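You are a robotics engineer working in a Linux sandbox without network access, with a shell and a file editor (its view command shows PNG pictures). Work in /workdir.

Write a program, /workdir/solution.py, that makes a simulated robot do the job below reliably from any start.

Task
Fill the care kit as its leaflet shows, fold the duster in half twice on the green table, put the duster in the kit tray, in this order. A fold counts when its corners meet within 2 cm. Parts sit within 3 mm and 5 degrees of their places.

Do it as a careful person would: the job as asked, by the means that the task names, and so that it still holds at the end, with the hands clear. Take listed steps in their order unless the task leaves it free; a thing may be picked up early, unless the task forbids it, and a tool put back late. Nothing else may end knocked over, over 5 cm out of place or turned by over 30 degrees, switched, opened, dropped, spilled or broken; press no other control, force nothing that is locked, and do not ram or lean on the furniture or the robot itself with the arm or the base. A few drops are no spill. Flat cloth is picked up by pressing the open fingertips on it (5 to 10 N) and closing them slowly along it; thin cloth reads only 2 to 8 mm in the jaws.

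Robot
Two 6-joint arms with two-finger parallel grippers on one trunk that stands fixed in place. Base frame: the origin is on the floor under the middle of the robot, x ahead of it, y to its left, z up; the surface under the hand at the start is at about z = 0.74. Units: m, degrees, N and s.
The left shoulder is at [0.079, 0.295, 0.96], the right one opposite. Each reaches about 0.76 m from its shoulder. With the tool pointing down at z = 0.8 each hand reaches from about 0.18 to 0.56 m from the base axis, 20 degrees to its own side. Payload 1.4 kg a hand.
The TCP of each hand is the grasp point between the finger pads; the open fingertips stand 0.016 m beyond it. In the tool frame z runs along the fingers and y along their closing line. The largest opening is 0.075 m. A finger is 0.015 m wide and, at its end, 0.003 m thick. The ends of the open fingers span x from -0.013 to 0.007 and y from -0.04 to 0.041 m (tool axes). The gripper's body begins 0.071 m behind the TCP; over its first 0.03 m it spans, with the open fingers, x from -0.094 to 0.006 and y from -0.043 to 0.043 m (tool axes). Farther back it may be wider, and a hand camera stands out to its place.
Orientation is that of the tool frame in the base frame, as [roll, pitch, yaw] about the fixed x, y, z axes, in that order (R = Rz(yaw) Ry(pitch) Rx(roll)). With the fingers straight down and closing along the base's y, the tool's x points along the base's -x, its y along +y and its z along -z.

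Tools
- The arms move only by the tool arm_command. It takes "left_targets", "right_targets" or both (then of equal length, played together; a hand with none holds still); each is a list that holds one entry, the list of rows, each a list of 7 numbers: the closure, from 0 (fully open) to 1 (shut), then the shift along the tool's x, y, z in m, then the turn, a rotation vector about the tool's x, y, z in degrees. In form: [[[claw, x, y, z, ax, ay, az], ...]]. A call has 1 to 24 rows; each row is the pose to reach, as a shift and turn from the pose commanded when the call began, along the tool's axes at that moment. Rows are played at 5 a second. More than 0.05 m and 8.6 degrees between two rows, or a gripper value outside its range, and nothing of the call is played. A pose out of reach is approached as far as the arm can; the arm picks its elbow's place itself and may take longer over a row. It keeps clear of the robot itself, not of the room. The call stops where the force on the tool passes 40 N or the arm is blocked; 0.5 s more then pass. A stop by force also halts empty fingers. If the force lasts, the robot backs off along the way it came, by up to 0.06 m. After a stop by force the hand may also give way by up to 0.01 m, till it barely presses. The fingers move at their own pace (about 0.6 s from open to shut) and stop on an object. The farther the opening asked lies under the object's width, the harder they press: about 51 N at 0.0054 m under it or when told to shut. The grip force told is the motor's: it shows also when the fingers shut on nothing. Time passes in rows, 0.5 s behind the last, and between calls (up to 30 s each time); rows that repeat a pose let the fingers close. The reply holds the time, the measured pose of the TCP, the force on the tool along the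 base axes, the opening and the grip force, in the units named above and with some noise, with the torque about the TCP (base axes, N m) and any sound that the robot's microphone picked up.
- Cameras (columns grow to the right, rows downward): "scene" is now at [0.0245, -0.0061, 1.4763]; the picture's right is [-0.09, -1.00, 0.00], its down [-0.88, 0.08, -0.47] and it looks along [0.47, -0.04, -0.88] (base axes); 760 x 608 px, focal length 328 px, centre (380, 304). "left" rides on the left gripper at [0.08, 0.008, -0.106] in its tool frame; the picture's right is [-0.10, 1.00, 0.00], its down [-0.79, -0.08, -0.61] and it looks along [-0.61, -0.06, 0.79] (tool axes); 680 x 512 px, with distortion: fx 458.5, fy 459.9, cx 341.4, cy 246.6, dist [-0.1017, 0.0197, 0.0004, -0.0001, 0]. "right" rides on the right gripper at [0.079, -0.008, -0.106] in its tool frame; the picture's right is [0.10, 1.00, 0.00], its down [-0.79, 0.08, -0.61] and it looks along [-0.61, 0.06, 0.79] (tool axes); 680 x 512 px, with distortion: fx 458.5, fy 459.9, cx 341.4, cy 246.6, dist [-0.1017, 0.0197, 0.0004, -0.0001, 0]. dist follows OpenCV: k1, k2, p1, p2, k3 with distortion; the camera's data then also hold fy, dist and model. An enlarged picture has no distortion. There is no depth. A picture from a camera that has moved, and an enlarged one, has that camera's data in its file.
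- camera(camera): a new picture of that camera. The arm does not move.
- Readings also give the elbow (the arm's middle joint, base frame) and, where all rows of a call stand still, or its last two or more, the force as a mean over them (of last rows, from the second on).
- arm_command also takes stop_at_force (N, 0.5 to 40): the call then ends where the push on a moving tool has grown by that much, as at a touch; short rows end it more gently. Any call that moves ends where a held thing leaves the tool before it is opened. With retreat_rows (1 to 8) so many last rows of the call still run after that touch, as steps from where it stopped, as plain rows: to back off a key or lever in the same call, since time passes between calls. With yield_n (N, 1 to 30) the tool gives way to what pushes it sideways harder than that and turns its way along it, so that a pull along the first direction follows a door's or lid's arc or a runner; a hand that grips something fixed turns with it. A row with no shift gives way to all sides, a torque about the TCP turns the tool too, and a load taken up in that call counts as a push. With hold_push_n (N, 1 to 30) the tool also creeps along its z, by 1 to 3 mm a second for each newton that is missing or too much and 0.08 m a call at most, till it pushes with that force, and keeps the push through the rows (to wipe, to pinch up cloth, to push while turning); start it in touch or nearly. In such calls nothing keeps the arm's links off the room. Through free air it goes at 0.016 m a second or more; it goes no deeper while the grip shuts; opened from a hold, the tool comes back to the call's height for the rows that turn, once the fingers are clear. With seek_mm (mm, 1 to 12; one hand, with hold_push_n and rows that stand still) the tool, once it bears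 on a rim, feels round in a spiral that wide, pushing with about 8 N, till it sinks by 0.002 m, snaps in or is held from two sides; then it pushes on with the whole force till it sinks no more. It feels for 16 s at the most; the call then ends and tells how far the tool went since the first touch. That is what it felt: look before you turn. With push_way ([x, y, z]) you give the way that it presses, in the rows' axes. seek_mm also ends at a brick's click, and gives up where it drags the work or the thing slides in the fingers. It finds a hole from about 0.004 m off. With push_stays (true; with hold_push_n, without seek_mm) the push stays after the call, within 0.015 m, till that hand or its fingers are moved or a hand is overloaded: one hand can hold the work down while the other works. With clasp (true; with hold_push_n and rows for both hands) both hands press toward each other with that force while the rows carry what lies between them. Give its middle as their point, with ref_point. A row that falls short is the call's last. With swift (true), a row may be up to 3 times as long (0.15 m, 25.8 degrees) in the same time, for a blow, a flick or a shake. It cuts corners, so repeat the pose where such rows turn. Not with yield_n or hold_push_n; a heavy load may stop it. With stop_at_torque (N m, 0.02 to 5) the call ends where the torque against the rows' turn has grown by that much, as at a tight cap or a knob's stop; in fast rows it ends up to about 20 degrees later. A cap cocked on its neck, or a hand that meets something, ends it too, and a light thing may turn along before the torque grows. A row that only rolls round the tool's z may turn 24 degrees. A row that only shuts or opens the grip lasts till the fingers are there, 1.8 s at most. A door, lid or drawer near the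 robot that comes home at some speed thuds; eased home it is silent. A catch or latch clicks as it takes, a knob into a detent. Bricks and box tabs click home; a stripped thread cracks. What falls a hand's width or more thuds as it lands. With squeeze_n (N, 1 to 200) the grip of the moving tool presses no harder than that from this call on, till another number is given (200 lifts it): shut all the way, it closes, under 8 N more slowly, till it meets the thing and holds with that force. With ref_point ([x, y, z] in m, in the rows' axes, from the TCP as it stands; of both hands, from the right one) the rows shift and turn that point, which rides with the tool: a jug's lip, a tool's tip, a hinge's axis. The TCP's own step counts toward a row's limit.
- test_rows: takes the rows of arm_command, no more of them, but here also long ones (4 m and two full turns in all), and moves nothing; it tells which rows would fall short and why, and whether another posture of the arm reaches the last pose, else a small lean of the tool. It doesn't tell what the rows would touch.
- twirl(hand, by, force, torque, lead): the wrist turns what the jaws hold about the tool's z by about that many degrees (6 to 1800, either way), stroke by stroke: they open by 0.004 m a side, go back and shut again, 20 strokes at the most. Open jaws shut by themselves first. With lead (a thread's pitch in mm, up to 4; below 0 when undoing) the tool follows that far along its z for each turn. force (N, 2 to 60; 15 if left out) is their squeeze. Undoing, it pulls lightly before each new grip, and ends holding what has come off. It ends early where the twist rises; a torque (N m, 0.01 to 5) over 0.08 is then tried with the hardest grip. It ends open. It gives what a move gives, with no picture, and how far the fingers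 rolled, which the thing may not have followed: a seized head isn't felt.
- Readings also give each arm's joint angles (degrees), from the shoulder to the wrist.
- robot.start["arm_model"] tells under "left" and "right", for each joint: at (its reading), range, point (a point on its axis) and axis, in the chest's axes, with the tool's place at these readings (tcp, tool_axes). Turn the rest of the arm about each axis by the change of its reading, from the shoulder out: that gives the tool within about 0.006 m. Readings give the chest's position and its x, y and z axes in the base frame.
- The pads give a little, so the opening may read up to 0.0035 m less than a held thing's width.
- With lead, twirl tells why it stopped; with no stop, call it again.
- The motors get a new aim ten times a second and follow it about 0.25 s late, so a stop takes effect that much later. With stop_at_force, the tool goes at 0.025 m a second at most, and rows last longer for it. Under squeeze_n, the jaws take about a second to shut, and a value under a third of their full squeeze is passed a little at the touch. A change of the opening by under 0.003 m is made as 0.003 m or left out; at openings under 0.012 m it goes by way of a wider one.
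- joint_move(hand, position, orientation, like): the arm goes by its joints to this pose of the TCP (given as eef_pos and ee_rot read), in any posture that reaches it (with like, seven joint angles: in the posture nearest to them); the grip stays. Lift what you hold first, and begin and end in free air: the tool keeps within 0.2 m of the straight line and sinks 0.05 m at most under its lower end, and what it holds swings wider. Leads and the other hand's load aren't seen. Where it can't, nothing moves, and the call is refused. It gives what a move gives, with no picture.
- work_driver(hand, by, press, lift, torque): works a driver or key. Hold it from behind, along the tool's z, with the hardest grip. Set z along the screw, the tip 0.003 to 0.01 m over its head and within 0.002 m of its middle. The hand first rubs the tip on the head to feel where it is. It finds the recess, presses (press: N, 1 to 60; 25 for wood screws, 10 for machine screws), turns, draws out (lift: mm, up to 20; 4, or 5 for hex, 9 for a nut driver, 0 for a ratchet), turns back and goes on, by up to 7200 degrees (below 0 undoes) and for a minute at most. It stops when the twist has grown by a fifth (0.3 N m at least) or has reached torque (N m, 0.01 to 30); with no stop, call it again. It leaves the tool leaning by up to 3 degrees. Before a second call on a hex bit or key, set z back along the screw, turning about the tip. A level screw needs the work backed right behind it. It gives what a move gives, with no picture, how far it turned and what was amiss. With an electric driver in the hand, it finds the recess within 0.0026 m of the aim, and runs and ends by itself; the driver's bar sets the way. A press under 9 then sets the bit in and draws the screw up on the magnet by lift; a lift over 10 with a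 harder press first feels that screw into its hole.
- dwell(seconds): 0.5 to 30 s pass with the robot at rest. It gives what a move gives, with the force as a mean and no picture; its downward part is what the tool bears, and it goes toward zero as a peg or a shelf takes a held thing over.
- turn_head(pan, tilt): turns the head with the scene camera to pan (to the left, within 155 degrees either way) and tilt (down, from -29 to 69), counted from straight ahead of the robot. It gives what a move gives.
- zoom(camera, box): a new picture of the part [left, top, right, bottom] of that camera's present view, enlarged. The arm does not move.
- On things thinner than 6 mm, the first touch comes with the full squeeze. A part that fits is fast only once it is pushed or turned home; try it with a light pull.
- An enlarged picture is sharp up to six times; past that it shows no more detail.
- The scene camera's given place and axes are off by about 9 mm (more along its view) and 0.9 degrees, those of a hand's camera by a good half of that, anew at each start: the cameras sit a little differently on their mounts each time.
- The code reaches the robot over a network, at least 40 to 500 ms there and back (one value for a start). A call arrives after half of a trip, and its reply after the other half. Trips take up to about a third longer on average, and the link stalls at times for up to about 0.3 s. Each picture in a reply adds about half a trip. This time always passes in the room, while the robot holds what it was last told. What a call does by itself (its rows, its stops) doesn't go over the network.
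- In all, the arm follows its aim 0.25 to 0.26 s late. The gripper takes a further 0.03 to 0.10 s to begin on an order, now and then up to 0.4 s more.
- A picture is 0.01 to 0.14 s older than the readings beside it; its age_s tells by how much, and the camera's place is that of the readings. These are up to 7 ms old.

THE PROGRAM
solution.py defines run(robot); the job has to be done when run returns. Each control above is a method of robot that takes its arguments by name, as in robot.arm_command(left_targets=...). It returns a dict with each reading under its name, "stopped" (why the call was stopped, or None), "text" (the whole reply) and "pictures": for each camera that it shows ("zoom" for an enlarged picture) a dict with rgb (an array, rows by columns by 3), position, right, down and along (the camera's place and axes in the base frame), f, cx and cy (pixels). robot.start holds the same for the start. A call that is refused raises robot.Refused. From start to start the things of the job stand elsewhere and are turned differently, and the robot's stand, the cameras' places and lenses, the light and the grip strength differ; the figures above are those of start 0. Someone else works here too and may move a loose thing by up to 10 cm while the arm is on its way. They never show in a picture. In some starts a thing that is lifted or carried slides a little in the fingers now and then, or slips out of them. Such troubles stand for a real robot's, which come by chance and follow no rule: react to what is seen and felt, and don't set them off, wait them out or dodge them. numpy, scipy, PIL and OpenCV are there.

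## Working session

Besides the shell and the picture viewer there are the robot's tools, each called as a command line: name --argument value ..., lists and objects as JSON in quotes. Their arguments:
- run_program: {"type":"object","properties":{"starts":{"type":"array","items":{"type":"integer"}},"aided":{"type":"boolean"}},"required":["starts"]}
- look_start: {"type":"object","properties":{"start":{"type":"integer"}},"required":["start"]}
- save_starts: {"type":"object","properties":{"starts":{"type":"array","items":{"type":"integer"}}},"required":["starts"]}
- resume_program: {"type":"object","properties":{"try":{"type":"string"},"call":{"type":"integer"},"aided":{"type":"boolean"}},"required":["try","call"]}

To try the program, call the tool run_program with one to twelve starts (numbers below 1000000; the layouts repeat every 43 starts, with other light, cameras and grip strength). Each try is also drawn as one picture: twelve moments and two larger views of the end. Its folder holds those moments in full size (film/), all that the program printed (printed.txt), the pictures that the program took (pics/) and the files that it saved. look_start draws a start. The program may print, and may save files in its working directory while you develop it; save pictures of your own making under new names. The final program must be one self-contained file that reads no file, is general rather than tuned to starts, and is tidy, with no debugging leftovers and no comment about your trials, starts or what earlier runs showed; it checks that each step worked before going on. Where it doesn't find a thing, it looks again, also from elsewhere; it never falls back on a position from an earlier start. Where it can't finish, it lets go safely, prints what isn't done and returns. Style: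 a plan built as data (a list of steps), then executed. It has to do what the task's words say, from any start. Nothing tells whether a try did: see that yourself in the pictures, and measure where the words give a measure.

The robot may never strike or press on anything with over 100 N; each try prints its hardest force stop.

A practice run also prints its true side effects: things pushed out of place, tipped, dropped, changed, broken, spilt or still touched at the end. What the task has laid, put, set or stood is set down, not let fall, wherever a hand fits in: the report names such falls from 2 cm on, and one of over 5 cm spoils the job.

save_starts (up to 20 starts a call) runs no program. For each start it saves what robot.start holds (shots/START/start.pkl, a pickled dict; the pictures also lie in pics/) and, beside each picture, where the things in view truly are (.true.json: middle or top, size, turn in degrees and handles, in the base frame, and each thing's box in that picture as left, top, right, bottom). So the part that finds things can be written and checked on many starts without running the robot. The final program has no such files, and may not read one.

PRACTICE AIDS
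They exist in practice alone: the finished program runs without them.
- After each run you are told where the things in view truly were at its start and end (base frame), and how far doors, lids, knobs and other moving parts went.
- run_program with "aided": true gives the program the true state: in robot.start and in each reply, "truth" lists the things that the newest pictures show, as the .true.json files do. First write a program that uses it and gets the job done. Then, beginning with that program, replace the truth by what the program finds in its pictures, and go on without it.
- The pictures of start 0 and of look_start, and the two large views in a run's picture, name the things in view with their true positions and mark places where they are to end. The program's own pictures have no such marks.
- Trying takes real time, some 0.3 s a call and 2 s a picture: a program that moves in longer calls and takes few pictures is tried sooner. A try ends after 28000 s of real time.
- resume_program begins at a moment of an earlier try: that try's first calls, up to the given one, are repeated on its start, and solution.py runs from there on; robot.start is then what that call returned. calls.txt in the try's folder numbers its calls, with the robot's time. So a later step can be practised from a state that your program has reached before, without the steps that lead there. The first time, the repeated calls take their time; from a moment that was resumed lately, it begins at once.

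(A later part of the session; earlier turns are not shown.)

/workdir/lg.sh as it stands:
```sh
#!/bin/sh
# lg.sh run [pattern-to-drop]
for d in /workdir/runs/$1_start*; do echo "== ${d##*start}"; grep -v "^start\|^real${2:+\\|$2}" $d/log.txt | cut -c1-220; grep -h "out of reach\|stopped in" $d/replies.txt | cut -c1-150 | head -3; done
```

```bash
cd /workdir && cat src/e_arm.py src/g_cell.py; cat dev/lib.py; cat dev/mont.py
```

```text
# ---------------------------------------------------------------- the arms

WIDEST = 0.075
WRIST = np.array([-0.044, 0.0, -0.1663])
UPPER_ARM, FOREARM, WRIST_LINK, SHOULDER_OUT = 0.264, 0.2522, 0.074, 0.02
FINGERTIP = np.array([0.003, 0.0, 0.016])
TIP_CORNERS = np.array([[0.005, -0.0392, 0.016], [0.005, 0.0392, 0.016]])
# A finger's sections from its tip back: z, thickness, and x of its two edges.
FINGER = np.array([[0.016, 0.0035, -0.003, 0.006], [0.011, 0.0045, -0.008, 0.006],
                   [-0.010, 0.0085, -0.022, 0.006], [-0.054, 0.025, -0.052, 0.006], [-0.071, 0.027, -0.066, 0.006]])

# What the readings leave out, and how large each part of it may be.
JOINTS, SAG, BASE_SHIFT, BASE_TURN, LINKS, MOUNT = (slice(a, b) for a, b in
                                                    ((0, 6), (6, 9), (9, 12), (12, 15), (15, 18), (18, 24)))
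BIAS_SPREAD = np.r_[0.012, 0.025, 0.025, 0.045, 0.035, 0.035, 0.035, 0.06, 0.1,
                    0.014, 0.01, 0.005, 0.007, 0.014, 0.007, [0.002] * 3, [0.004] * 3, [0.007] * 3]
PLAY = np.diag(np.r_[[0.0006] * 3, [0.002] * 3] ** 2)


def finger_points(opening, side):
    """Points all over one finger, in the tool frame."""
    z = np.r_[np.arange(0.016, -0.02, -0.004), np.arange(-0.02, -0.072, -0.0085)]
    thick, back, front = (np.interp(-z, -FINGER[:, 0], column) for column in FINGER.T[1:])
    return np.vstack([np.c_[back + (front - back) * a, side * (opening / 2 + thick * b), z]
                      for a in np.linspace(0, 1, 6) for b in (0, 1)])


def box_points(low, high, pitch=0.012):
    return np.stack(np.meshgrid(*(np.linspace(a, b, 2 + int((b - a) / pitch)) for a, b in zip(low, high))), -1).reshape(-1, 3)


class Arm:
    """One arm. Its readings are some degrees off, so it learns their bias from what its camera sees."""

    def __init__(self, name, start):
        self.name, self.side = name, 1 if name == "left" else -1
        self.base = np.array([0.06, 0.3 * self.side, 0.96])
        self.bias, self.doubt = np.zeros(len(BIAS_SPREAD)), np.diag(BIAS_SPREAD ** 2)
        self.opening = WIDEST
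        self.update(start)

    def update(self, reply):
        angles = reply[self.name + "_ee_rot"]
        self.reading = Pose(np.array(reply[self.name + "_eef_pos"], float),
                            Rotation.from_euler("xyz", angles, degrees=True).as_matrix())
        self.width = reply[self.name + "_gripper_width"]
        self.force = np.array(reply[self.name + "_ft_force"], float)

    def skeleton(self, reading):
        """Shoulder, elbow, the two wrist joints, and the axis that the arm bends about."""
        wrist = reading.outward(WRIST)
        ahead = unit(flat(wrist - self.base))
        across = np.cross(UP, ahead)
        pitch = wrist - WRIST_LINK * unit(reading.axes[:, 2] - across * (reading.axes[:, 2] @ across))
        shoulder = self.base + SHOULDER_OUT * ahead
        span, line = norm(pitch - shoulder), unit(pitch - shoulder)
        along = (span ** 2 + UPPER_ARM ** 2 - FOREARM ** 2) / (2 * span)
        elbow = shoulder + line * along + np.cross(line, across) * np.sqrt(max(UPPER_ARM ** 2 - along ** 2, 0.0))
        return shoulder, elbow, pitch, wrist, across

    def true(self, reading, bias=None):
        """Where the tool is when it reads so."""
        bias = self.bias if bias is None else bias
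        *chain, across = self.skeleton(reading)
        links = unit(np.diff(chain, axis=0))
        axes = UP, across, across, across, np.cross(across, links[2]), reading.axes[:, 2]
        weight = reading.outward([-0.03, 0.0, -0.11])
        turns = bias[JOINTS].copy()
        turns[1:4] += bias[SAG] * ((weight - chain[:3]) @ np.cross(across, UP))
        pose = reading.shifted(bias[LINKS] @ links)
        for point, axis, turn in reversed(list(zip([self.base, *chain, chain[3]], axes, turns))):
            pose = pose.turned_about(point, turned(axis * turn))
        return pose.turned_about(self.base, turned(bias[BASE_TURN])).shifted(bias[BASE_SHIFT])

    def aim(self, pose):
        """What the tool has to read to be at a pose."""
        reading = pose
        for _ in range(3):
            got = self.true(reading)
            reading = Pose(reading.at + pose.at - got.at, pose.axes @ got.axes.T @ reading.axes)
        return reading

    @property
    def pose(self):
        return self.true(self.reading)

    def leeway(self, pose):
        """How far a pose is inside the arm's limits, a degree of a joint counting as 2 mm. Below 0 it is outside."""
        reading = self.aim(pose)
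        shoulder, elbow, pitch, wrist, across = self.skeleton(reading)
        link, forearm, span = unit(wrist - pitch), unit(pitch - elbow), norm(pitch - shoulder)
        bend = np.degrees(np.arctan2(np.cross(forearm, link) @ across, forearm @ link))
        roll = np.degrees(np.arccos(np.clip(reading.axes[:, 0] @ np.cross(across, link), -1, 1)))
        return min(UPPER_ARM + FOREARM - span, span - 0.13, norm(flat(wrist - self.base)) - 0.09,
                   0.002 * (88 - abs(bend - 13.8)), 0.002 * (118 - roll))

    def reaches(self, pose, spare=0.01):
        return self.leeway(pose) > spare

    def drawn_in(self, pose):
        """The pose, moved toward the arm's base as far as its reach requires."""
        inward = unit(flat(self.base - pose.at))
        nearer = (pose.shifted(inward * way) for way in np.arange(0, 0.2, 0.004))
        return next((p for p in nearer if self.reaches(p)), pose)

    def heading_to(self, point):
        return bearing(point - self.base)

    def camera(self, view, bias):
        """Where the camera was that took a picture at the present reading."""
        tool = self.true(self.reading, bias)
        axes = tool.axes @ turned(bias[MOUNT][3:]) @ self.reading.axes.T @ view.axes
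        return Pose(tool.outward(self.reading.inward(view.eye) + bias[MOUNT][:3]), axes)

    def free_of_hand(self, view):
        """1 where the picture shows the room, 0 where it may show the hand itself."""
        free, pose = np.ones(view.size[::-1], np.float32), self.pose
        shapes = [finger_points(self.width, side) for side in (-1, 1)]
        for shape in shapes + [box_points((-0.09, -0.068, -0.085), (0.008, 0.068, -0.062))]:
            hull = cv2.convexHull(np.round(view.project(pose.outward(shape))).astype(np.int32))
            cv2.fillConvexPoly(free, hull, 0.0)
            cv2.polylines(free, [hull], True, 0.0, int(6 * view.pixels_per_mm(pose.at)))
        return free

    def learn_tips(self, view, pixels):
        """Takes in where the corners of the open fingertips appear in a picture."""
        def residuals(bias):
            corners = self.true(self.reading, bias).outward(TIP_CORNERS)
            return (view.placed(*self.camera(view, bias)).project(corners) - pixels).ravel()

        for scale in (40.0, 8.0):
            bias = solve(residuals, self.bias, self.bias, self.doubt, scale, 8)[0]
        self.bias, self.doubt = solve(residuals, bias, self.bias, self.doubt, 1.5)

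    def learn(self, view, fit):
        """Takes in a picture of known things and returns it in its true place, or None if they don't match.

        `fit` gets the picture where it should be and the covariance of that; it returns a nudge and its covariance.
        """
        expected = self.camera(view, self.bias)
        slope = slopes(lambda bias: expected.gap(self.camera(view, bias)), self.bias, np.eye(len(self.bias)) * 0.01) / 0.01
        prior = slope @ self.doubt @ slope.T + PLAY
        view = view.placed(*expected)
        found = fit(view, prior)
        if found is None or found[0] @ np.linalg.solve(prior, found[0]) > 60:
            return None
        gain = self.doubt @ slope.T @ np.linalg.inv(prior)
        self.bias = self.bias + gain @ found[0]
        self.doubt = self.doubt - gain @ (prior - found[1]) @ gain.T
        return view.nudged(found[0])


# ---------------------------------------------------------------- moving and looking

ROWS_A_CALL = 24
TRAVEL_Z = 0.88


def row_count(start, end, step, degrees):
    gap = start.gap(end)
    return int(max(norm(gap[:3]) / step, np.degrees(norm(gap[3:])) / degrees)) + 1


class Trouble(Exception):
    """Something that the job needs has not worked."""


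class Body:
    """The robot's controls, in true poses."""

    def __init__(self, robot):
        self.robot = robot
        self.left, self.right = self.arms = Arm("left", robot.start), Arm("right", robot.start)
        self.stopped = None

    def call(self, control, **arguments):
        reply = getattr(self.robot, control)(**arguments)
        for arm in self.arms:
            arm.update(reply)
        self.stopped = reply["stopped"]
        return reply["text"]

    def picture(self, camera, box=None):
        if box is None:
            return self.robot.camera(camera=camera)["pictures"][camera]
        return self.robot.zoom(camera=camera, box=[int(v) for v in box])["pictures"]["zoom"]

    def play(self, rows, limp=False, **options):
        """Plays, for each arm, rows of (reading, opening). Returns whether they ran to their end.

        A limp load may seem to leave the jaws while it shifts in them; then the rows go on.
        """
        while any(rows.values()):
            lead_in = max(row_count(arm.reading, steps[0][0], 0.045, 8) for arm, steps in rows.items())
            targets = {}
            for arm, steps in rows.items():
                steps[:1] = [(arm.reading.toward(steps[0][0], (i + 1) / lead_in), steps[0][1]) for i in range(lead_in)]
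                gaps = [(arm.reading.gap(reading), opening) for reading, opening in steps[:ROWS_A_CALL]]
                targets[arm.name + "_targets"] = [[[float(1 - opening / WIDEST), *gap[:3].tolist(), *np.degrees(gap[3:]).tolist()]
                                                   for gap, opening in gaps]]
            last = re.search(r"stopped in row (\d+)", self.call("arm_command", **targets, **options))
            played = max(int(last[1]), 1) if last else ROWS_A_CALL
            for arm, steps in rows.items():
                arm.opening = steps[:played][-1][1]
                del steps[:played]
            if self.stopped and not (limp and "left the tool" in self.stopped):
                return False
        return True

    def move(self, paths, step=0.03, **options):
        """Takes each arm through its poses in straight lines, the arms in step with each other."""
        rows = {arm: [(arm.reading, arm.opening)] for arm in paths}
        for poses in zip(*paths.values()):
            legs = {arm: (rows[arm][-1][0], arm.aim(pose)) for arm, pose in zip(paths, poses)}
            count = max(row_count(a, b, step, 6.5) for a, b in legs.values())
            for arm, (a, b) in legs.items():
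                rows[arm] += [(a.toward(b, (i + 1) / count), arm.opening) for i in range(count)]
        return self.play({arm: steps[1:] for arm, steps in rows.items()}, **options)

    def settle(self, poses, within=0.001, tries=3):
        """Corrects what the soft joints have left of a move."""
        for _ in range(tries):
            gaps = {arm: arm.pose.gap(pose) for arm, pose in poses.items()}
            off = {arm: [poses[arm]] for arm, gap in gaps.items() if norm(gap[:3]) + 0.06 * norm(gap[3:]) > within}
            if not off or not self.move(off, step=0.01):
                return

    def grip(self, arms, opening, rows=1, **options):
        steps = {arm: [(arm.reading, w) for w in np.linspace(arm.opening, opening, rows + 1)[1:]] for arm in arms}
        return self.play(steps, **options)

    def travel(self, arm, pose, height=TRAVEL_Z):
        """Goes up, over everything on the table, and down to a pose. The wrist never rolls round by its back."""
        start, end = arm.pose.raised_to(height), pose.raised_to(height)
        ring = min(0.25, *(norm(flat(p.at - arm.base)) for p in (start, end)))
        swings = [arm.heading_to(p.at) for p in (start, end)]
        rolls = [(bearing(np.cross(p.axes[:, 1], UP)) - swing + 180) % 360 - 180 for p, swing in zip((start, end), swings)]
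        upright = [Pose(p.at, about_z(-swing - roll) @ p.axes) for p, swing, roll in zip((start, end), swings, rolls)]
        path = []
        for share in np.linspace(0, 1, 5):
            at, axes = upright[0].toward(upright[1], share)
            at = at + unit(flat(at - arm.base)) * max(0.0, ring - norm(flat(at - arm.base)))
            path.append(arm.drawn_in(Pose(at, about_z(arm.heading_to(at) + np.interp(share, (0, 1), rolls)) @ axes)))
        if not self.move({arm: path + [pose]}, step=0.04):
            raise Trouble(f"the {arm.name} arm was stopped on its way: {self.stopped}")

    def park(self, arm):
        """Takes an arm aside, out of the head's view of the table."""
        pose = Pose(arm.base + (0.07, 0.26 * arm.side, 0.02), attitude(75 * arm.side, 0))
        if norm(arm.pose.at - pose.at) > 0.05:
            self.travel(arm, pose)


def leaning(arm, tool_point, at, turn=0.0, least=0, most=56):
    """The least leaning pose within reach that brings a point of the tool to a place, or None."""
    for lean in range(least, most + 1, 2):
        pose = placing(tool_point, at, attitude(arm.heading_to(at) + turn, lean))
        if arm.reaches(pose):
            return pose
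    return None


# ---------------------------------------------------------------- the workplace

HEAD_TILT = 54
# Where each hand looks at the duster from: ahead and outward of its middle, height, turn and lean.
SIGHTS = ((-0.10, 0.04, 0.97, 0, 0), (-0.03, 0.0, 0.93, 35, 10), (-0.14, 0.10, 0.89, 0, 28), (0.03, 0.10, 0.90, -30, 20),
          (0.08, 0.03, 0.88, 0, 30), (-0.06, -0.10, 0.88, 0, 14), (-0.10, 0.02, 0.88, -35, 4))


class Cell(Body):
    """The robot with what it knows of its table."""

    def __init__(self, robot):
        super().__init__(robot)
        self.head = self.table = self.rim = None
        self.mount, self.casts = np.zeros(6), {}

    def from_head(self, at=None, half_width=0.28):
        """A picture from the head, whole or enlarged about a point."""
        box = None
        if at is not None:
            half = np.array([1.0, 0.8]) * half_width * 1000 * self.head.pixels_per_mm(at)
            middle = np.clip(self.head.project(at), half, self.head.size - half)
            box = np.r_[middle - half, middle + half]
        return View(self.picture("scene", box), self.casts["scene"]).nudged(self.mount)

    def from_hand(self, arm, box=None):
        """A picture from a hand, in the place that its readings give."""
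        return View(self.picture(arm.name, box), self.casts.get(arm.name, (0.0, 0.0)))

    def survey_table(self):
        for arm in self.arms:
            self.park(arm)
        for pan, tilt in ((0, HEAD_TILT), (0, HEAD_TILT + 8), (10, HEAD_TILT), (-10, HEAD_TILT)):
            self.call("turn_head", pan=pan, tilt=tilt)
            picture = self.picture("scene")
            self.casts["scene"] = colour_cast(View(picture))
            self.head, self.mount = View(picture, self.casts["scene"]), np.zeros(6)
            place = find_table(self.head)
            if place is None:
                continue
            close = [self.from_head(at_height(place, TABLE_Z) + (x, y, 0)) for x in (-0.16, 0.16) for y in (0.25, -0.25)]
            self.table, self.mount, matching = fit_table(self.head, close, place)
            if matching > 120:
                self.head = self.head.nudged(self.mount)
                return
        raise Trouble("the green table was not found")

    def survey_duster(self):
        rim = duster_rim(self.from_head())
        if rim is None:
            raise Trouble("the duster was not found")
        self.rim = duster_rim(self.from_head(rim[0].mean(0), 0.27))

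    def landmarks(self):
        points, tangents = table_edges(self.table)
        open_side = (points[:, 0] < self.table[0]) | (points[:, 1] > self.table[1] + 0.2)
        return joined([self.rim, (points[open_side], tangents[open_side])])

    def sight(self, arm):
        """A picture from a hand, from which its arm learns where it truly is. None if nothing known is in it."""
        return arm.learn(self.from_hand(arm),
                         lambda view, prior: fit_edges(view, prior, self.landmarks(), arm.free_of_hand(view)))

    def find_fingertips(self, arm):
        middle = self.rim[0].mean(0)
        for height, back in ((0.88, 0.08), (0.91, 0.1), (0.86, 0.04)):
            self.travel(arm, leaning(arm, np.zeros(3), at_height(middle - back * unit(flat(middle - arm.base)), height)))
            view = self.from_hand(arm, (150, 66, 530, 352))
            pixels = fingertip_pixels(view, view.project(arm.reading.outward(TIP_CORNERS)))
            if pixels is not None:
                return arm.learn_tips(view, pixels)
        raise Trouble(f"the {arm.name} fingertips could not be made out")

    def calibrate(self, arm):
        self.grip([arm], WIDEST)
        self.find_fingertips(arm)
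        middle, seen = flat(self.rim[0].mean(0)), 0
        for ahead, outward, height, turn, lean in SIGHTS:
            pose = leaning(arm, np.zeros(3), middle + (ahead, outward * arm.side, height), turn * arm.side, lean)
            if pose is not None:
                self.travel(arm, pose)
                seen += self.sight(arm) is not None
        self.park(arm)
        if seen < 4:
            raise Trouble(f"the {arm.name} hand's camera did not recognise the table")

import glob, json, pickle, sys, os, time
for f in sorted(glob.glob('/workdir/src/*.py')): exec(compile(open(f).read(),f,'exec'))
np.set_printoptions(precision=4,suppress=True,linewidth=170)
sys.path.insert(0,'/workdir/dev')
from mont import montage
def load(f,cast=(0,0)):
    p=json.load(open(f[:-4]+'.json')); p['rgb']=cv2.imread(f)[:,:,::-1].copy(); return View(p,cast)
def rundir(s,run): return f'/workdir/runs/{run}_start{s}/'
def files(s,run): return sorted(glob.glob(rundir(s,run)+'pics/*.png'))[3:]
def truth0(s):
    return json.load(open(f'/workdir/shots/{s%43}/pics/000_scene.true.json'))['things']
def draw(view,P=None,col=(255,0,0),im=None,px=None):
    if im is None: im=np.ascontiguousarray(view.rgb[:,:,::-1].astype(np.uint8))
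    for u in (view.project(P) if px is None else px):
        if abs(u).max()<5000: cv2.circle(im,tuple(np.round(u).astype(int)),1,col,-1)
    return im
SURV=[(s,'010') for s in [1,2,5,11,13,16,20,27,31,36,39,42]]+[(s,'011') for s in [3,7,14,22,25,37]]

def scene_views(s,run,n=5):
    F=files(s,run)[:n]; cast=colour_cast(load(F[0])); return [load(f,cast) for f in F]
def gray(m): return cv2.cvtColor((m*255).astype(np.uint8),8)
import sys,cv2,numpy as np,glob,os
def montage(files,cols,out,w=500,flip=True):
    ims=[]
    for f in files:
        im=cv2.imread(f) if isinstance(f,str) else f
        if isinstance(f,str) and flip and ('left' in f or 'right' in f): im=im[::-1,::-1].copy()
        h=int(w*0.78); s=min(w/im.shape[1],h/im.shape[0])
        im=cv2.resize(im,None,fx=s,fy=s,interpolation=cv2.INTER_AREA)
        c=np.zeros((h,w,3),np.uint8); c[:im.shape[0],:im.shape[1]]=im[:h,:w]
        if isinstance(f,str): cv2.putText(c,os.path.basename(f)[:-4],(3,14),0,0.5,(0,0,255),1)
        ims.append(c)
    while len(ims)%cols: ims.append(ims[0]*0)
    cv2.imwrite(out,np.vstack([np.hstack(ims[i:i+cols]) for i in range(0,len(ims),cols)]))
if __name__=='__main__':
    montage(sys.argv[3:],int(sys.argv[1]),'/workdir/pics/m.png',int(sys.argv[2]))
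```

```bash
cd /workdir && ./lg.sh 024 'f1 \| plan\|spinplan\|room\| spun\|^turned\|^spun\|^fold1\| hang \[\| laid \[\|^laid\|^left\|^open\|^regrip\|^hang\|^over\|^END' | cut -c1-190 | head -120
```

```text
== 0
 pressed [[1.4, 0.0, 1.0], [-1.4, -0.6, -1.2]] shut [[4.5, -2.2, 1.0], [1.1, 2.4, -1.1]] w [0.0018, 0.0013]
GAPS [1.8, 12.0] [1.8, 13.0]
GAPS [-11.1, 4.8] [-11.0, 0.8] angle -3 len 323.7
strip [-85.8, 71.6, 334.5, 307.7] skew 0
 truth mid off [-5.9, 5.2]
 pressed [[0.2, -0.1, 2.0], [0.1, 2.2, 0.0]] shut [[4.2, -2.7, 2.9], [3.9, 3.3, 0.5]] w [0.0025, 0.0025]
pinched [[279, 80, 1], [550, 65, 1], [550, 66, 2], [298, 82, 2]] top 0.774 open 0.41
 gath [[31.1, 21.0], [38.9, 32.0]]
f2 up [[529, 55, 22], [553, 67, 50], [568, 66, 50], [530, 55, 41]] top 0.941 open 0.1
 up [0.0025, 0.0025] None 49.0
 laid 23.3
  left off SPREAD 21.9 [[11.1, -8.1], [-4.1, 7.7], [-1.1, 6.7], [-5.9, -6.4]] w 0.0025
 reach [129.5, 110.6, -8.6]
  hang SPREAD 42.6 [[-4.1, -11.6], [5.5, 14.6], [9.5, 16.7], [-10.9, -19.7]] w 0.0025
  over SPREAD 52.6 [[-12.4, 8.0], [14.8, -3.5], [22.0, -13.4], [-24.4, 8.8]] w 0.0025
  laid SPREAD 39.8 [[-5.5, -13.1], [13.1, 6.2], [15.1, 9.3], [-22.7, -2.4]] w 0.0025
  END SPREAD 40.7 [[-6.0, -13.1], [13.6, 6.2], [15.6, 9.3], [-23.2, -2.4]] w 0.02
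 intray [89.7, -58.0, 1.5]
stopped in row 19 (right hand): the held thing left the tool; the commanded pose is now the measured one
stopped in row 2 (right hand): the held thing left the tool; the commanded pose is now the measured one
right hand out of reach, approached as far as the arm can: row 7 (row 7: the arm would meet the robot's body; short by 0.01 m and 0.0 degrees)
== 20
 pressed [[-0.2, 1.5, 0.7], [-0.4, 0.2, -2.2]] shut [[3.2, -0.6, 0.5], [1.6, 1.2, -1.9]] w [0.0019, 0.0017]
GAPS [3.0, 6.0] [0.0, 6.0]
GAPS [-3.0, 3.0] [-6.0, -1.0] angle -3 len 319.5
strip [-85.4, 71.5, 325.0, 319.6] skew -1
 truth mid off [-3.8, 0.7]
 pressed [[0.7, 0.0, 1.1], [-0.7, 2.5, 1.5]] shut [[3.1, -1.2, 2.0], [3.3, 3.6, -1.1]] w [0.0023, 0.0025]
pinched [[274, 78, 1], [551, 67, 1], [553, 66, 1], [296, 83, 2]] top 0.773 open 0.42
 gath [[19.1, 23.0], [38.0, 27.0]]
f2 up [[523, 59, 9], [526, 63, 43], [549, 65, 47], [518, 74, 44]] top 0.944 open 0.07
 up [0.0023, 0.0025] None 46.4
 laid 42.2
  left off SPREAD 41.8 [[27.0, -6.6], [-7.0, -1.5], [-8.0, -0.5], [-12.0, 8.6]] w 0.0025
  open SPREAD 41.8 [[27.0, -6.6], [-7.0, -1.5], [-8.0, -0.5], [-12.0, 8.6]] w 0.0246
  regrip SPREAD 41.8 [[27.0, -6.1], [-7.0, -2.0], [-8.0, -1.0], [-12.0, 9.1]] w 0.0019
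 reach [147.3, 118.0, -6.3]
  laid SPREAD 56.1 [[28.7, -8.4], [-4.3, -6.2], [-5.3, -6.2], [-19.2, 20.8]] w 0.0017
  END SPREAD 56.9 [[29.5, -8.4], [-4.5, -6.2], [-5.5, -6.2], [-19.4, 20.8]] w 0.0206
 intray [72.7, 80.6, 1.7]
stopped in row 9 (right hand): the force on the tool passed its limit at 46 N (the readings are from after the stop); the commanded pose is now the me
right hand out of reach, approached as far as the arm can: row 6 (row 6: joint 6 at its end (1 is at the shoulder); short by 0.009 m and 0.0 degrees)
== 26
 pressed [[-0.0, -0.1, -1.4], [-0.2, 0.3, -0.9]] shut [[2.3, -1.3, -1.3], [1.3, 0.8, -0.6]] w [0.0018, 0.0018]
GAPS [1.9, 6.0] [1.9, 6.0]
GAPS [-5.0, 2.9] [-5.0, 1.9] angle -3 len 322.8
strip [-87.6, 68.5, 328.5, 308.3] skew -3
 truth mid off [-3.3, 1.8]
 pressed [[-0.4, 0.0, -0.9], [0.8, 0.9, -0.6]] shut [[3.7, -1.2, -0.6], [5.0, 5.8, 0.1]] w [0.003, 0.0024]
pinched [[291, 81, 1], [555, 71, 1], [557, 70, 1], [302, 80, 2]] top 0.774 open 0.4
 gath [[31.2, 27.3], [37.1, 30.4]]
f2 up [[515, 58, 20], [530, 62, 39], [540, 62, 39], [513, 65, 39]] top 0.94 open 0.07
 up [0.003, 0.0024] None 31.7
 laid 28.6
  left off SPREAD 27.2 [[15.0, -2.3], [-3.0, 1.5], [-0.0, 0.5], [-12.0, 0.4]] w 0.0024
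  open SPREAD 27.2 [[15.0, -2.6], [-3.0, 2.2], [-0.0, 0.2], [-12.0, 0.1]] w 0.0252
  regrip SPREAD 27.2 [[14.5, -2.8], [-2.5, 2.0], [0.5, 1.0], [-12.5, -0.1]] w 0.0026
 reach [126.8, 124.0, -7.7]
  laid SPREAD 29.3 [[13.7, 2.6], [-1.2, -3.5], [2.8, -1.5], [-15.3, 2.3]] w 0.0026
  END SPREAD 29.4 [[13.5, 2.6], [-1.5, -3.5], [3.5, -1.5], [-15.5, 2.3]] w 0.0196
 intray [18.2, 107.1, 9.8]
stopped in row 19 (left hand): the held thing left the tool; the commanded pose is now the measured one
right hand out of reach, approached as far as the arm can: row 21 (row 21: joint 6 at its end (1 is at the shoulder); short by 0.011 m and 1.0 degrees
right hand out of reach, approached as far as the arm can: row 2 (row 2: joint 6 at its end (1 is at the shoulder); short by 0.007 m and 0.0 degrees)
== 28
 pressed [[-1.2, 0.0, 0.8], [0.6, 1.1, -0.6]] shut [[3.6, -0.7, 1.1], [0.7, 1.1, -1.0]] w [0.0018, 0.0017]
GAPS [1.0, 6.0] [0.0, 5.0]
GAPS [-4.0, 3.0] [-6.0, -1.0] angle -4 len 321.0
strip [-88.0, 69.1, 327.5, 317.6] skew -2
 truth mid off [-3.5, 1.5]
 pressed [[0.6, -1.6, 0.9], [-0.3, -0.3, -1.0]] shut [[4.4, -5.7, 1.9], [2.1, 1.9, -0.1]] w [0.0024, 0.0024]
pinched [[285, 75, 1], [561, 60, 1], [563, 60, 2], [307, 81, 2]] top 0.776 open 0.42
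 gath [[22.4, 21.9], [40.1, 25.9]]
f2 up [[505, 47, 12], [543, 62, 41], [545, 64, 42], [511, 59, 41]] top 0.943 open 0.11
 up [0.0024, 0.0024] None 52.8
 laid 27.3
  left off SPREAD 26.4 [[-0.0, -6.0], [7.0, 5.0], [8.0, 7.0], [-15.0, -6.0]] w 0.0024
  open SPREAD 26.9 [[0.2, -6.5], [6.3, 5.5], [8.3, 7.5], [-14.8, -6.5]] w 0.0248
  regrip SPREAD 22.5 [[2.0, -6.5], [5.0, 5.5], [6.0, 6.5], [-13.0, -5.5]] w 0.0022
 reach [132.8, 105.4, -14.2]
  hang SPREAD 21.9 [[-6.5, 4.8], [8.5, -0.3], [9.5, -1.3], [-11.5, -3.2]] w 0.0022
  over SPREAD 30.1 [[-2.5, -3.0], [1.5, -7.0], [3.5, -8.0], [-2.5, 18.0]] w 0.0022
  laid SPREAD 52.5 [[7.0, -4.3], [1.0, -15.3], [4.0, -15.3], [-11.9, 34.8]] w 0.0022
  END SPREAD 53.2 [[6.2, -4.3], [1.2, -15.3], [5.2, -15.3], [-12.7, 34.8]] w 0.0203
 intray [59.2, -83.6, 1.7]
stopped in row 11 (left hand): the held thing left the tool; the commanded pose is now the measured one
stopped in row 9 (right hand): the force on the tool passed its limit at 47 N (the readings are from after the stop); the commanded pose is now the me
== 30
 pressed [[0.3, -0.1, 2.8], [0.5, -0.6, -0.5]] shut [[2.9, 0.1, 2.4], [2.5, 0.1, -0.6]] w [0.0019, 0.0017]
GAPS [5.0, 5.0] [-1.0, 5.0]
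GAPS [-2.0, 5.0] [-4.0, -1.0] angle -2 len 319.4
strip [-85.8, 71.9, 324.2, 319.1] skew 1
 truth mid off [-3.7, -0.7]
 pressed [[-0.5, 0.3, 3.9], [-0.8, 2.0, 1.9]] shut [[-0.2, -0.0, 4.1], [0.5, 2.2, 0.7]] w [0.0024, 0.0022]
pinched [[269, 79, 1], [550, 64, 1], [541, 69, 2], [285, 82, 2]] top 0.771 open 0.43
 gath [[23.0, 15.0], [37.0, 28.0]]
f2 up [[513, 74, 26], [546, 56, 28], [546, 66, 47], [512, 76, 43]] top 0.941 open 0.09
 up [0.0024, 0.0022] None 42.2
 laid 55.9
  left off SPREAD 56.8 [[-6.3, 5.5], [24.8, -14.3], [6.8, -3.5], [-25.3, 12.3]] w 0.0022
  open SPREAD 56.8 [[-6.3, 6.2], [24.8, -14.6], [6.8, -3.7], [-25.3, 12.1]] w 0.0253
  regrip SPREAD 57.3 [[-6.0, 6.7], [25.1, -15.1], [6.0, -4.2], [-25.1, 12.6]] w 0.0024
 reach [123.6, 122.3, -5.2]
  laid SPREAD 132.8 [[36.3, -1.3], [35.4, -19.3], [15.3, -9.4], [-86.9, 30.0]] w 0.0024
  END SPREAD 132.8 [[36.3, -1.3], [35.4, -19.3], [15.3, -9.4], [-86.9, 30.0]] w 0.0196
 intray [63.9, 80.0, 6.0]
== 8
 pressed [[0.4, -0.8, 0.8], [-1.7, -0.0, -1.0]] shut [[2.3, -0.7, 0.6], [0.7, 0.7, -0.9]] w [0.0018, 0.0018]
GAPS [4.0, 4.0] [-1.0, 4.0]
GAPS [-3.0, 4.0] [-3.0, -2.0] angle -3 len 321.5
strip [-85.2, 71.2, 324.2, 320.1] skew 0
 truth mid off [-2.6, 0.4]
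 pressed [[0.4, -0.5, 1.4], [-2.7, -0.9, -0.8]] shut [[4.3, -2.3, 1.9], [0.3, 2.2, -0.2]] w [0.0108, 0.0024]
pinched [[282, 83, 1], [547, 64, 1], [548, 66, 2], [291, 82, 2]] top 0.77 open 0.41
 gath [[30.0, 26.0], [36.0, 28.0]]
f2 up [[509, 66, 16], [539, 68, 42], [543, 61, 38], [492, 76, 43]] top 0.937 open 0.12
 up [0.0033, 0.0024] None 53.1
 laid 84.3
  left off SPREAD 82.6 [[13.5, -2.8], [17.5, 2.2], [25.5, -4.9], [-56.5, 5.5]] w 0.0024
```

```bash
cd /workdir && for d in runs/025_start*; do echo == $d; grep "^ pressed\|^ gath\|^ up\|laid SPREAD\|^turned\|^ridge\|^pinched\|truth mid" $d/log.txt | tail -8 | cut -c1-230; done; ls runs/025_start0 runs/025_start0/pics; tail -5 runs/025_start0/calls.txt
```

```text
== runs/025_start0
 truth mid off [-3.0, 1.0]
ridge [[276, 84, 1], [557, 70, 1], [562, 71, 2], [282, 80, 2]] top 0.765 open 0.44
 pressed [[1.1, -0.7, 1.2], [-0.9, -0.0, -1.6]] ridge [[4.1, -5.3, 1.2], [2.2, 4.0, -1.8]] [0.0245, 0.025] shut [[5.3, -4.6, 3.9], [1.8, 4.5, 2.1]] w [0.0032, 0.0022]
pinched [[268, 63, 1], [550, 75, 1], [552, 75, 2], [280, 63, 2]] top 0.766 open 0.43
 gath [[15.4, 23.2], [24.3, 26.2]]
 up [0.0032, 0.0022] None [11. 47. 57. 33.]
 laid SPREAD 61.6 [[24.7, -25.8], [-7.0, 16.6], [-9.2, 25.6], [-8.5, -16.4]]
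  lay laid SPREAD 64.1 [[23.2, -26.1], [-10.6, 21.3], [-10.7, 28.3], [-1.9, -23.5]] w 0.0022
== runs/025_start20
 truth mid off [-2.5, 1.0]
ridge [[277, 94, 1], [561, 73, 1], [561, 74, 2], [283, 90, 2]] top 0.76 open 0.45
 pressed [[0.2, -0.1, 1.5], [1.5, 4.4, -0.9]] ridge [[3.3, -1.8, 1.5], [4.1, 5.9, -1.1]] [0.0197, 0.0197] shut [[2.6, 0.6, 3.1], [3.4, 4.2, 0.6]] w [0.0021, 0.0017]
pinched [[272, 92, 1], [562, 80, 1], [545, 96, 1], [282, 90, 2]] top 0.763 open 0.47
 gath [[18.0, 12.0], [25.0, 32.9]]
 up [0.0021, 0.0017] None [ 1.  1. 59. 35.]
 laid SPREAD 214.8 [[-65.6, -18.0], [80.0, -113.6], [-9.1, 81.8], [-5.3, 49.8]]
  lay laid SPREAD 88.2 [[-15.7, 12.8], [14.0, -57.3], [11.4, 30.7], [-9.7, 13.8]] w 0.0017
== runs/025_start26
 truth mid off [-3.0, 1.1]
ridge [[288, 91, 1], [564, 75, 1], [568, 76, 2], [294, 87, 2]] top 0.77 open 0.45
 pressed [[2.3, -5.2, -1.8], [0.2, 2.4, -0.7]] ridge [[5.0, -9.5, -2.0], [3.8, 6.4, -0.8]] [0.0248, 0.0258] shut [[5.5, -8.3, 0.6], [1.7, 5.2, 1.4]] w [0.0028, 0.0022]
pinched [[292, 88, 1], [556, 77, 1], [545, 78, 4], [321, 89, 2]] top 0.774 open 0.4
 gath [[29.9, 26.3], [55.8, 42.3]]
 up [0.0028, 0.0022] None [18. 54. 61. 76.]
 laid SPREAD 101.7 [[32.9, -11.6], [16.7, 9.2], [18.7, 3.2], [-68.2, -0.7]]
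  lay laid SPREAD 54.8 [[16.1, -6.8], [7.8, 18.1], [1.8, 14.0], [-25.7, -25.3]] w 0.0022
== runs/025_start28
 truth mid off [-2.9, 0.6]
ridge [[283, 87, 1], [565, 65, 1], [570, 66, 2], [288, 83, 2]] top 0.768 open 0.46
 pressed [[0.6, -2.4, 0.5], [0.5, 2.0, -1.4]] ridge [[2.1, -6.3, 0.9], [1.3, 5.5, -1.1]] [0.0318, 0.0316] shut [[3.4, -4.6, 3.2], [2.6, 5.9, 1.1]] w [0.0026, 0.0023]
pinched [[276, 72, 1], [558, 65, 1], [560, 65, 2], [289, 72, 2]] top 0.769 open 0.42
 gath [[14.2, 25.0], [24.1, 27.0]]
 up [0.0026, 0.0023] None [10. 44. 53. 30.]
 laid SPREAD 36.5 [[21.7, -5.0], [-2.3, -3.0], [-5.2, 7.0], [-14.2, 1.0]]
  lay laid SPREAD 70.2 [[4.5, 7.7], [15.5, 6.7], [15.5, 16.7], [-35.5, -31.2]] w 0.0024
== runs/025_start30
 truth mid off [-3.3, -0.3]
ridge [[263, 83, 1], [548, 72, 1], [552, 74, 2], [268, 78, 2]] top 0.768 open 0.45
 pressed [[1.5, -2.0, 4.0], [0.3, 0.9, -0.3]] ridge [[3.0, -5.2, 4.0], [1.3, 5.1, -0.1]] [0.0318, 0.0316] shut [[2.6, -3.7, 6.5], [2.8, 3.9, 2.0]] w [0.0053, 0.0026]
pinched [[265, 71, 1], [543, 70, 1], [544, 70, 2], [284, 76, 2]] top 0.77 open 0.4
 gath [[18.0, 22.0], [35.0, 25.0]]
 up [0.0027, 0.0026] None [15. 43. 47. 38.]
 laid SPREAD 42.2 [[22.6, -17.1], [-3.5, 7.7], [-2.6, 10.7], [-16.5, -1.4]]
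  lay laid SPREAD 42.1 [[24.8, -14.1], [-4.3, 5.7], [-5.3, 9.7], [-15.2, -1.3]] w 0.0026
== runs/025_start8
 truth mid off [-3.4, 0.1]
ridge [[272, 84, 1], [555, 70, 1], [560, 71, 2], [276, 81, 2]] top 0.763 open 0.44
 pressed [[1.0, -2.4, 0.1], [1.2, 2.8, -1.5]] ridge [[2.4, -5.8, 0.1], [2.2, 6.3, -1.7]] [0.0201, 0.0195] shut [[4.3, -5.0, 2.4], [3.9, 6.5, 1.0]] w [0.003, 0.0018]
pinched [[271, 84, 1], [550, 69, 1], [551, 69, 2], [283, 84, 2]] top 0.764 open 0.41
 gath [[17.0, 22.0], [27.0, 26.0]]
 up [0.0027, 0.0018] None [10. 46. 64. 34.]
 laid SPREAD 20.6 [[9.0, -2.8], [6.0, -1.8], [-11.0, 1.3], [-4.0, 3.3]]
  lay laid SPREAD 143.6 [[-39.4, 13.7], [67.1, -71.9], [-8.2, 49.5], [-19.5, 8.6]] w 0.0018
runs/025_start0:
calls.txt
film
film.png
log.txt
pics
printed.txt
replies.txt
solution.py

runs/025_start0/pics:
000_left.json
000_left.png
000_right.json
000_right.png
000_scene.json
000_scene.png
005_scene.json
005_scene.png
006_zoom.json
006_zoom.png
007_zoom.json
007_zoom.png
008_zoom.json
008_zoom.png
009_zoom.json
009_zoom.png
010_scene.json
010_scene.png
011_zoom.json
011_zoom.png
015_zoom.json
015_zoom.png
017_left.json
017_left.png
020_left.json
020_left.png
022_left.json
022_left.png
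025_left.json
025_left.png
027_left.json
027_left.png
029_left.json
029_left.png
032_left.json
032_left.png
039_zoom.json
039_zoom.png
041_right.json
041_right.png
044_right.json
044_right.png
046_right.json
046_right.png
049_right.json
049_right.png
051_right.json
051_right.png
054_right.json
054_right.png
056_right.json
056_right.png
060_zoom.json
060_zoom.png
078_zoom.json
078_zoom.png
081_zoom.json
081_zoom.png
091_zoom.json
091_zoom.png
092_scene.json
092_scene.png
093_zoom.json
093_zoom.png
112_zoom.json
112_zoom.png
113_scene.json
113_scene.png
114_zoom.json
114_zoom.png
129_zoom.json
129_zoom.png
130_left.json
130_left.png
137_left.json
137_left.png
138_zoom.json
138_zoom.png
141_zoom.json
141_zoom.png
143_zoom.json
143_zoom.png
147_zoom.json
147_zoom.png
150_zoom.json
150_zoom.png
160_zoom.json
160_zoom.png
127 237.6 s arm_command
128 240.2 s arm_command
129 245.6 s arm_command
130 248.0 s arm_command
131 248.0 s zoom
```

```bash
cd /workdir && head -12 runs/025_start0/calls.txt; grep -c . runs/025_start0/calls.txt; grep -c "^#" runs/025_start0/replies.txt; grep "^#" runs/025_start0/replies.txt | tail -3; cat runs/025_start0/printed.txt | head -20; grep real runs/025_start*/log.txt; grep -A12 "hold_push" runs/025_start0/replies.txt | sed -n 1,30p | cut -c1-250
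```

```text
1 3.8 s arm_command
2 8.0 s arm_command
3 9.1 s turn_head
4 9.2 s camera
5 9.6 s zoom
6 9.7 s zoom
7 9.8 s zoom
8 9.9 s zoom
9 10.1 s camera
10 10.2 s zoom
11 11.0 s arm_command
12 16.2 s arm_command
131
131
#129 arm_command {'right_targets': 24}
#130 arm_command {'right_targets': 9}
#131 zoom {'camera': 'scene', 'box': [412, 294, 577, 425]}
runs/025_start0/log.txt:real 400
runs/025_start20/log.txt:real 472
runs/025_start26/log.txt:real 470
runs/025_start28/log.txt:real 433
runs/025_start30/log.txt:real 497
runs/025_start8/log.txt:real 458
#59 arm_command {'left_targets': 6, 'right_targets': 6, 'hold_push_n': 6, 'push_way': [0.304864182944298, 0.03572903273864461, 0.9517217491354621]}
t: 94.2
left_eef_pos: [0.414, 0.1701, 0.7567]
left_ee_rot: [-178.1, 17.8, 93.0]
left_ft_force: [-0.2, 1.0, 7.7]
left_mean force: [-0.67, 0.46, 3.69]
left_moment: [0.03, -0.05, -0.02]
left_gripper_width: 0.037
left_grasp_force: 0.2
left_joint angles: [18.6, 38.0, 0.0, 106.9, 30.2, 72.8, -67.9]
left_elbow: [0.2331, 0.2419, 1.168]
right_eef_pos: [0.4185, -0.0929, 0.7602]
right_ee_rot: [-177.6, 17.8, -90.0]
--
#60 arm_command {'left_targets': 11, 'right_targets': 11, 'hold_push_n': 6, 'push_way': [0.304864182944298, 0.03572903273864461, 0.9517217491354621]}
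t: 99.6
left_eef_pos: [0.4179, 0.1696, 0.7569]
left_ee_rot: [-178.7, 17.7, 93.0]
left_ft_force: [-0.8, 1.8, 5.7]
left_mean force: [-0.4, 0.31, 7.78]
left_moment: [0.03, 0.03, -0.01]
left_gripper_width: 0.0018
left_grasp_force: 50.7
left_joint angles: [18.6, 38.3, 0.0, 106.4, 29.9, 73.1, -67.8]
left_elbow: [0.234, 0.241, 1.1671]
right_eef_pos: [0.4206, -0.0913, 0.7609]
right_ee_rot: [-176.9, 18.2, -90.2]
--
#82 arm_command {'left_targets': 7, 'right_targets': 7, 'hold_push_n': 3, 'push_way': [0.4074367249196476, 0.024809492171399924, 0.9125574587241739]}
t: 146.5
```

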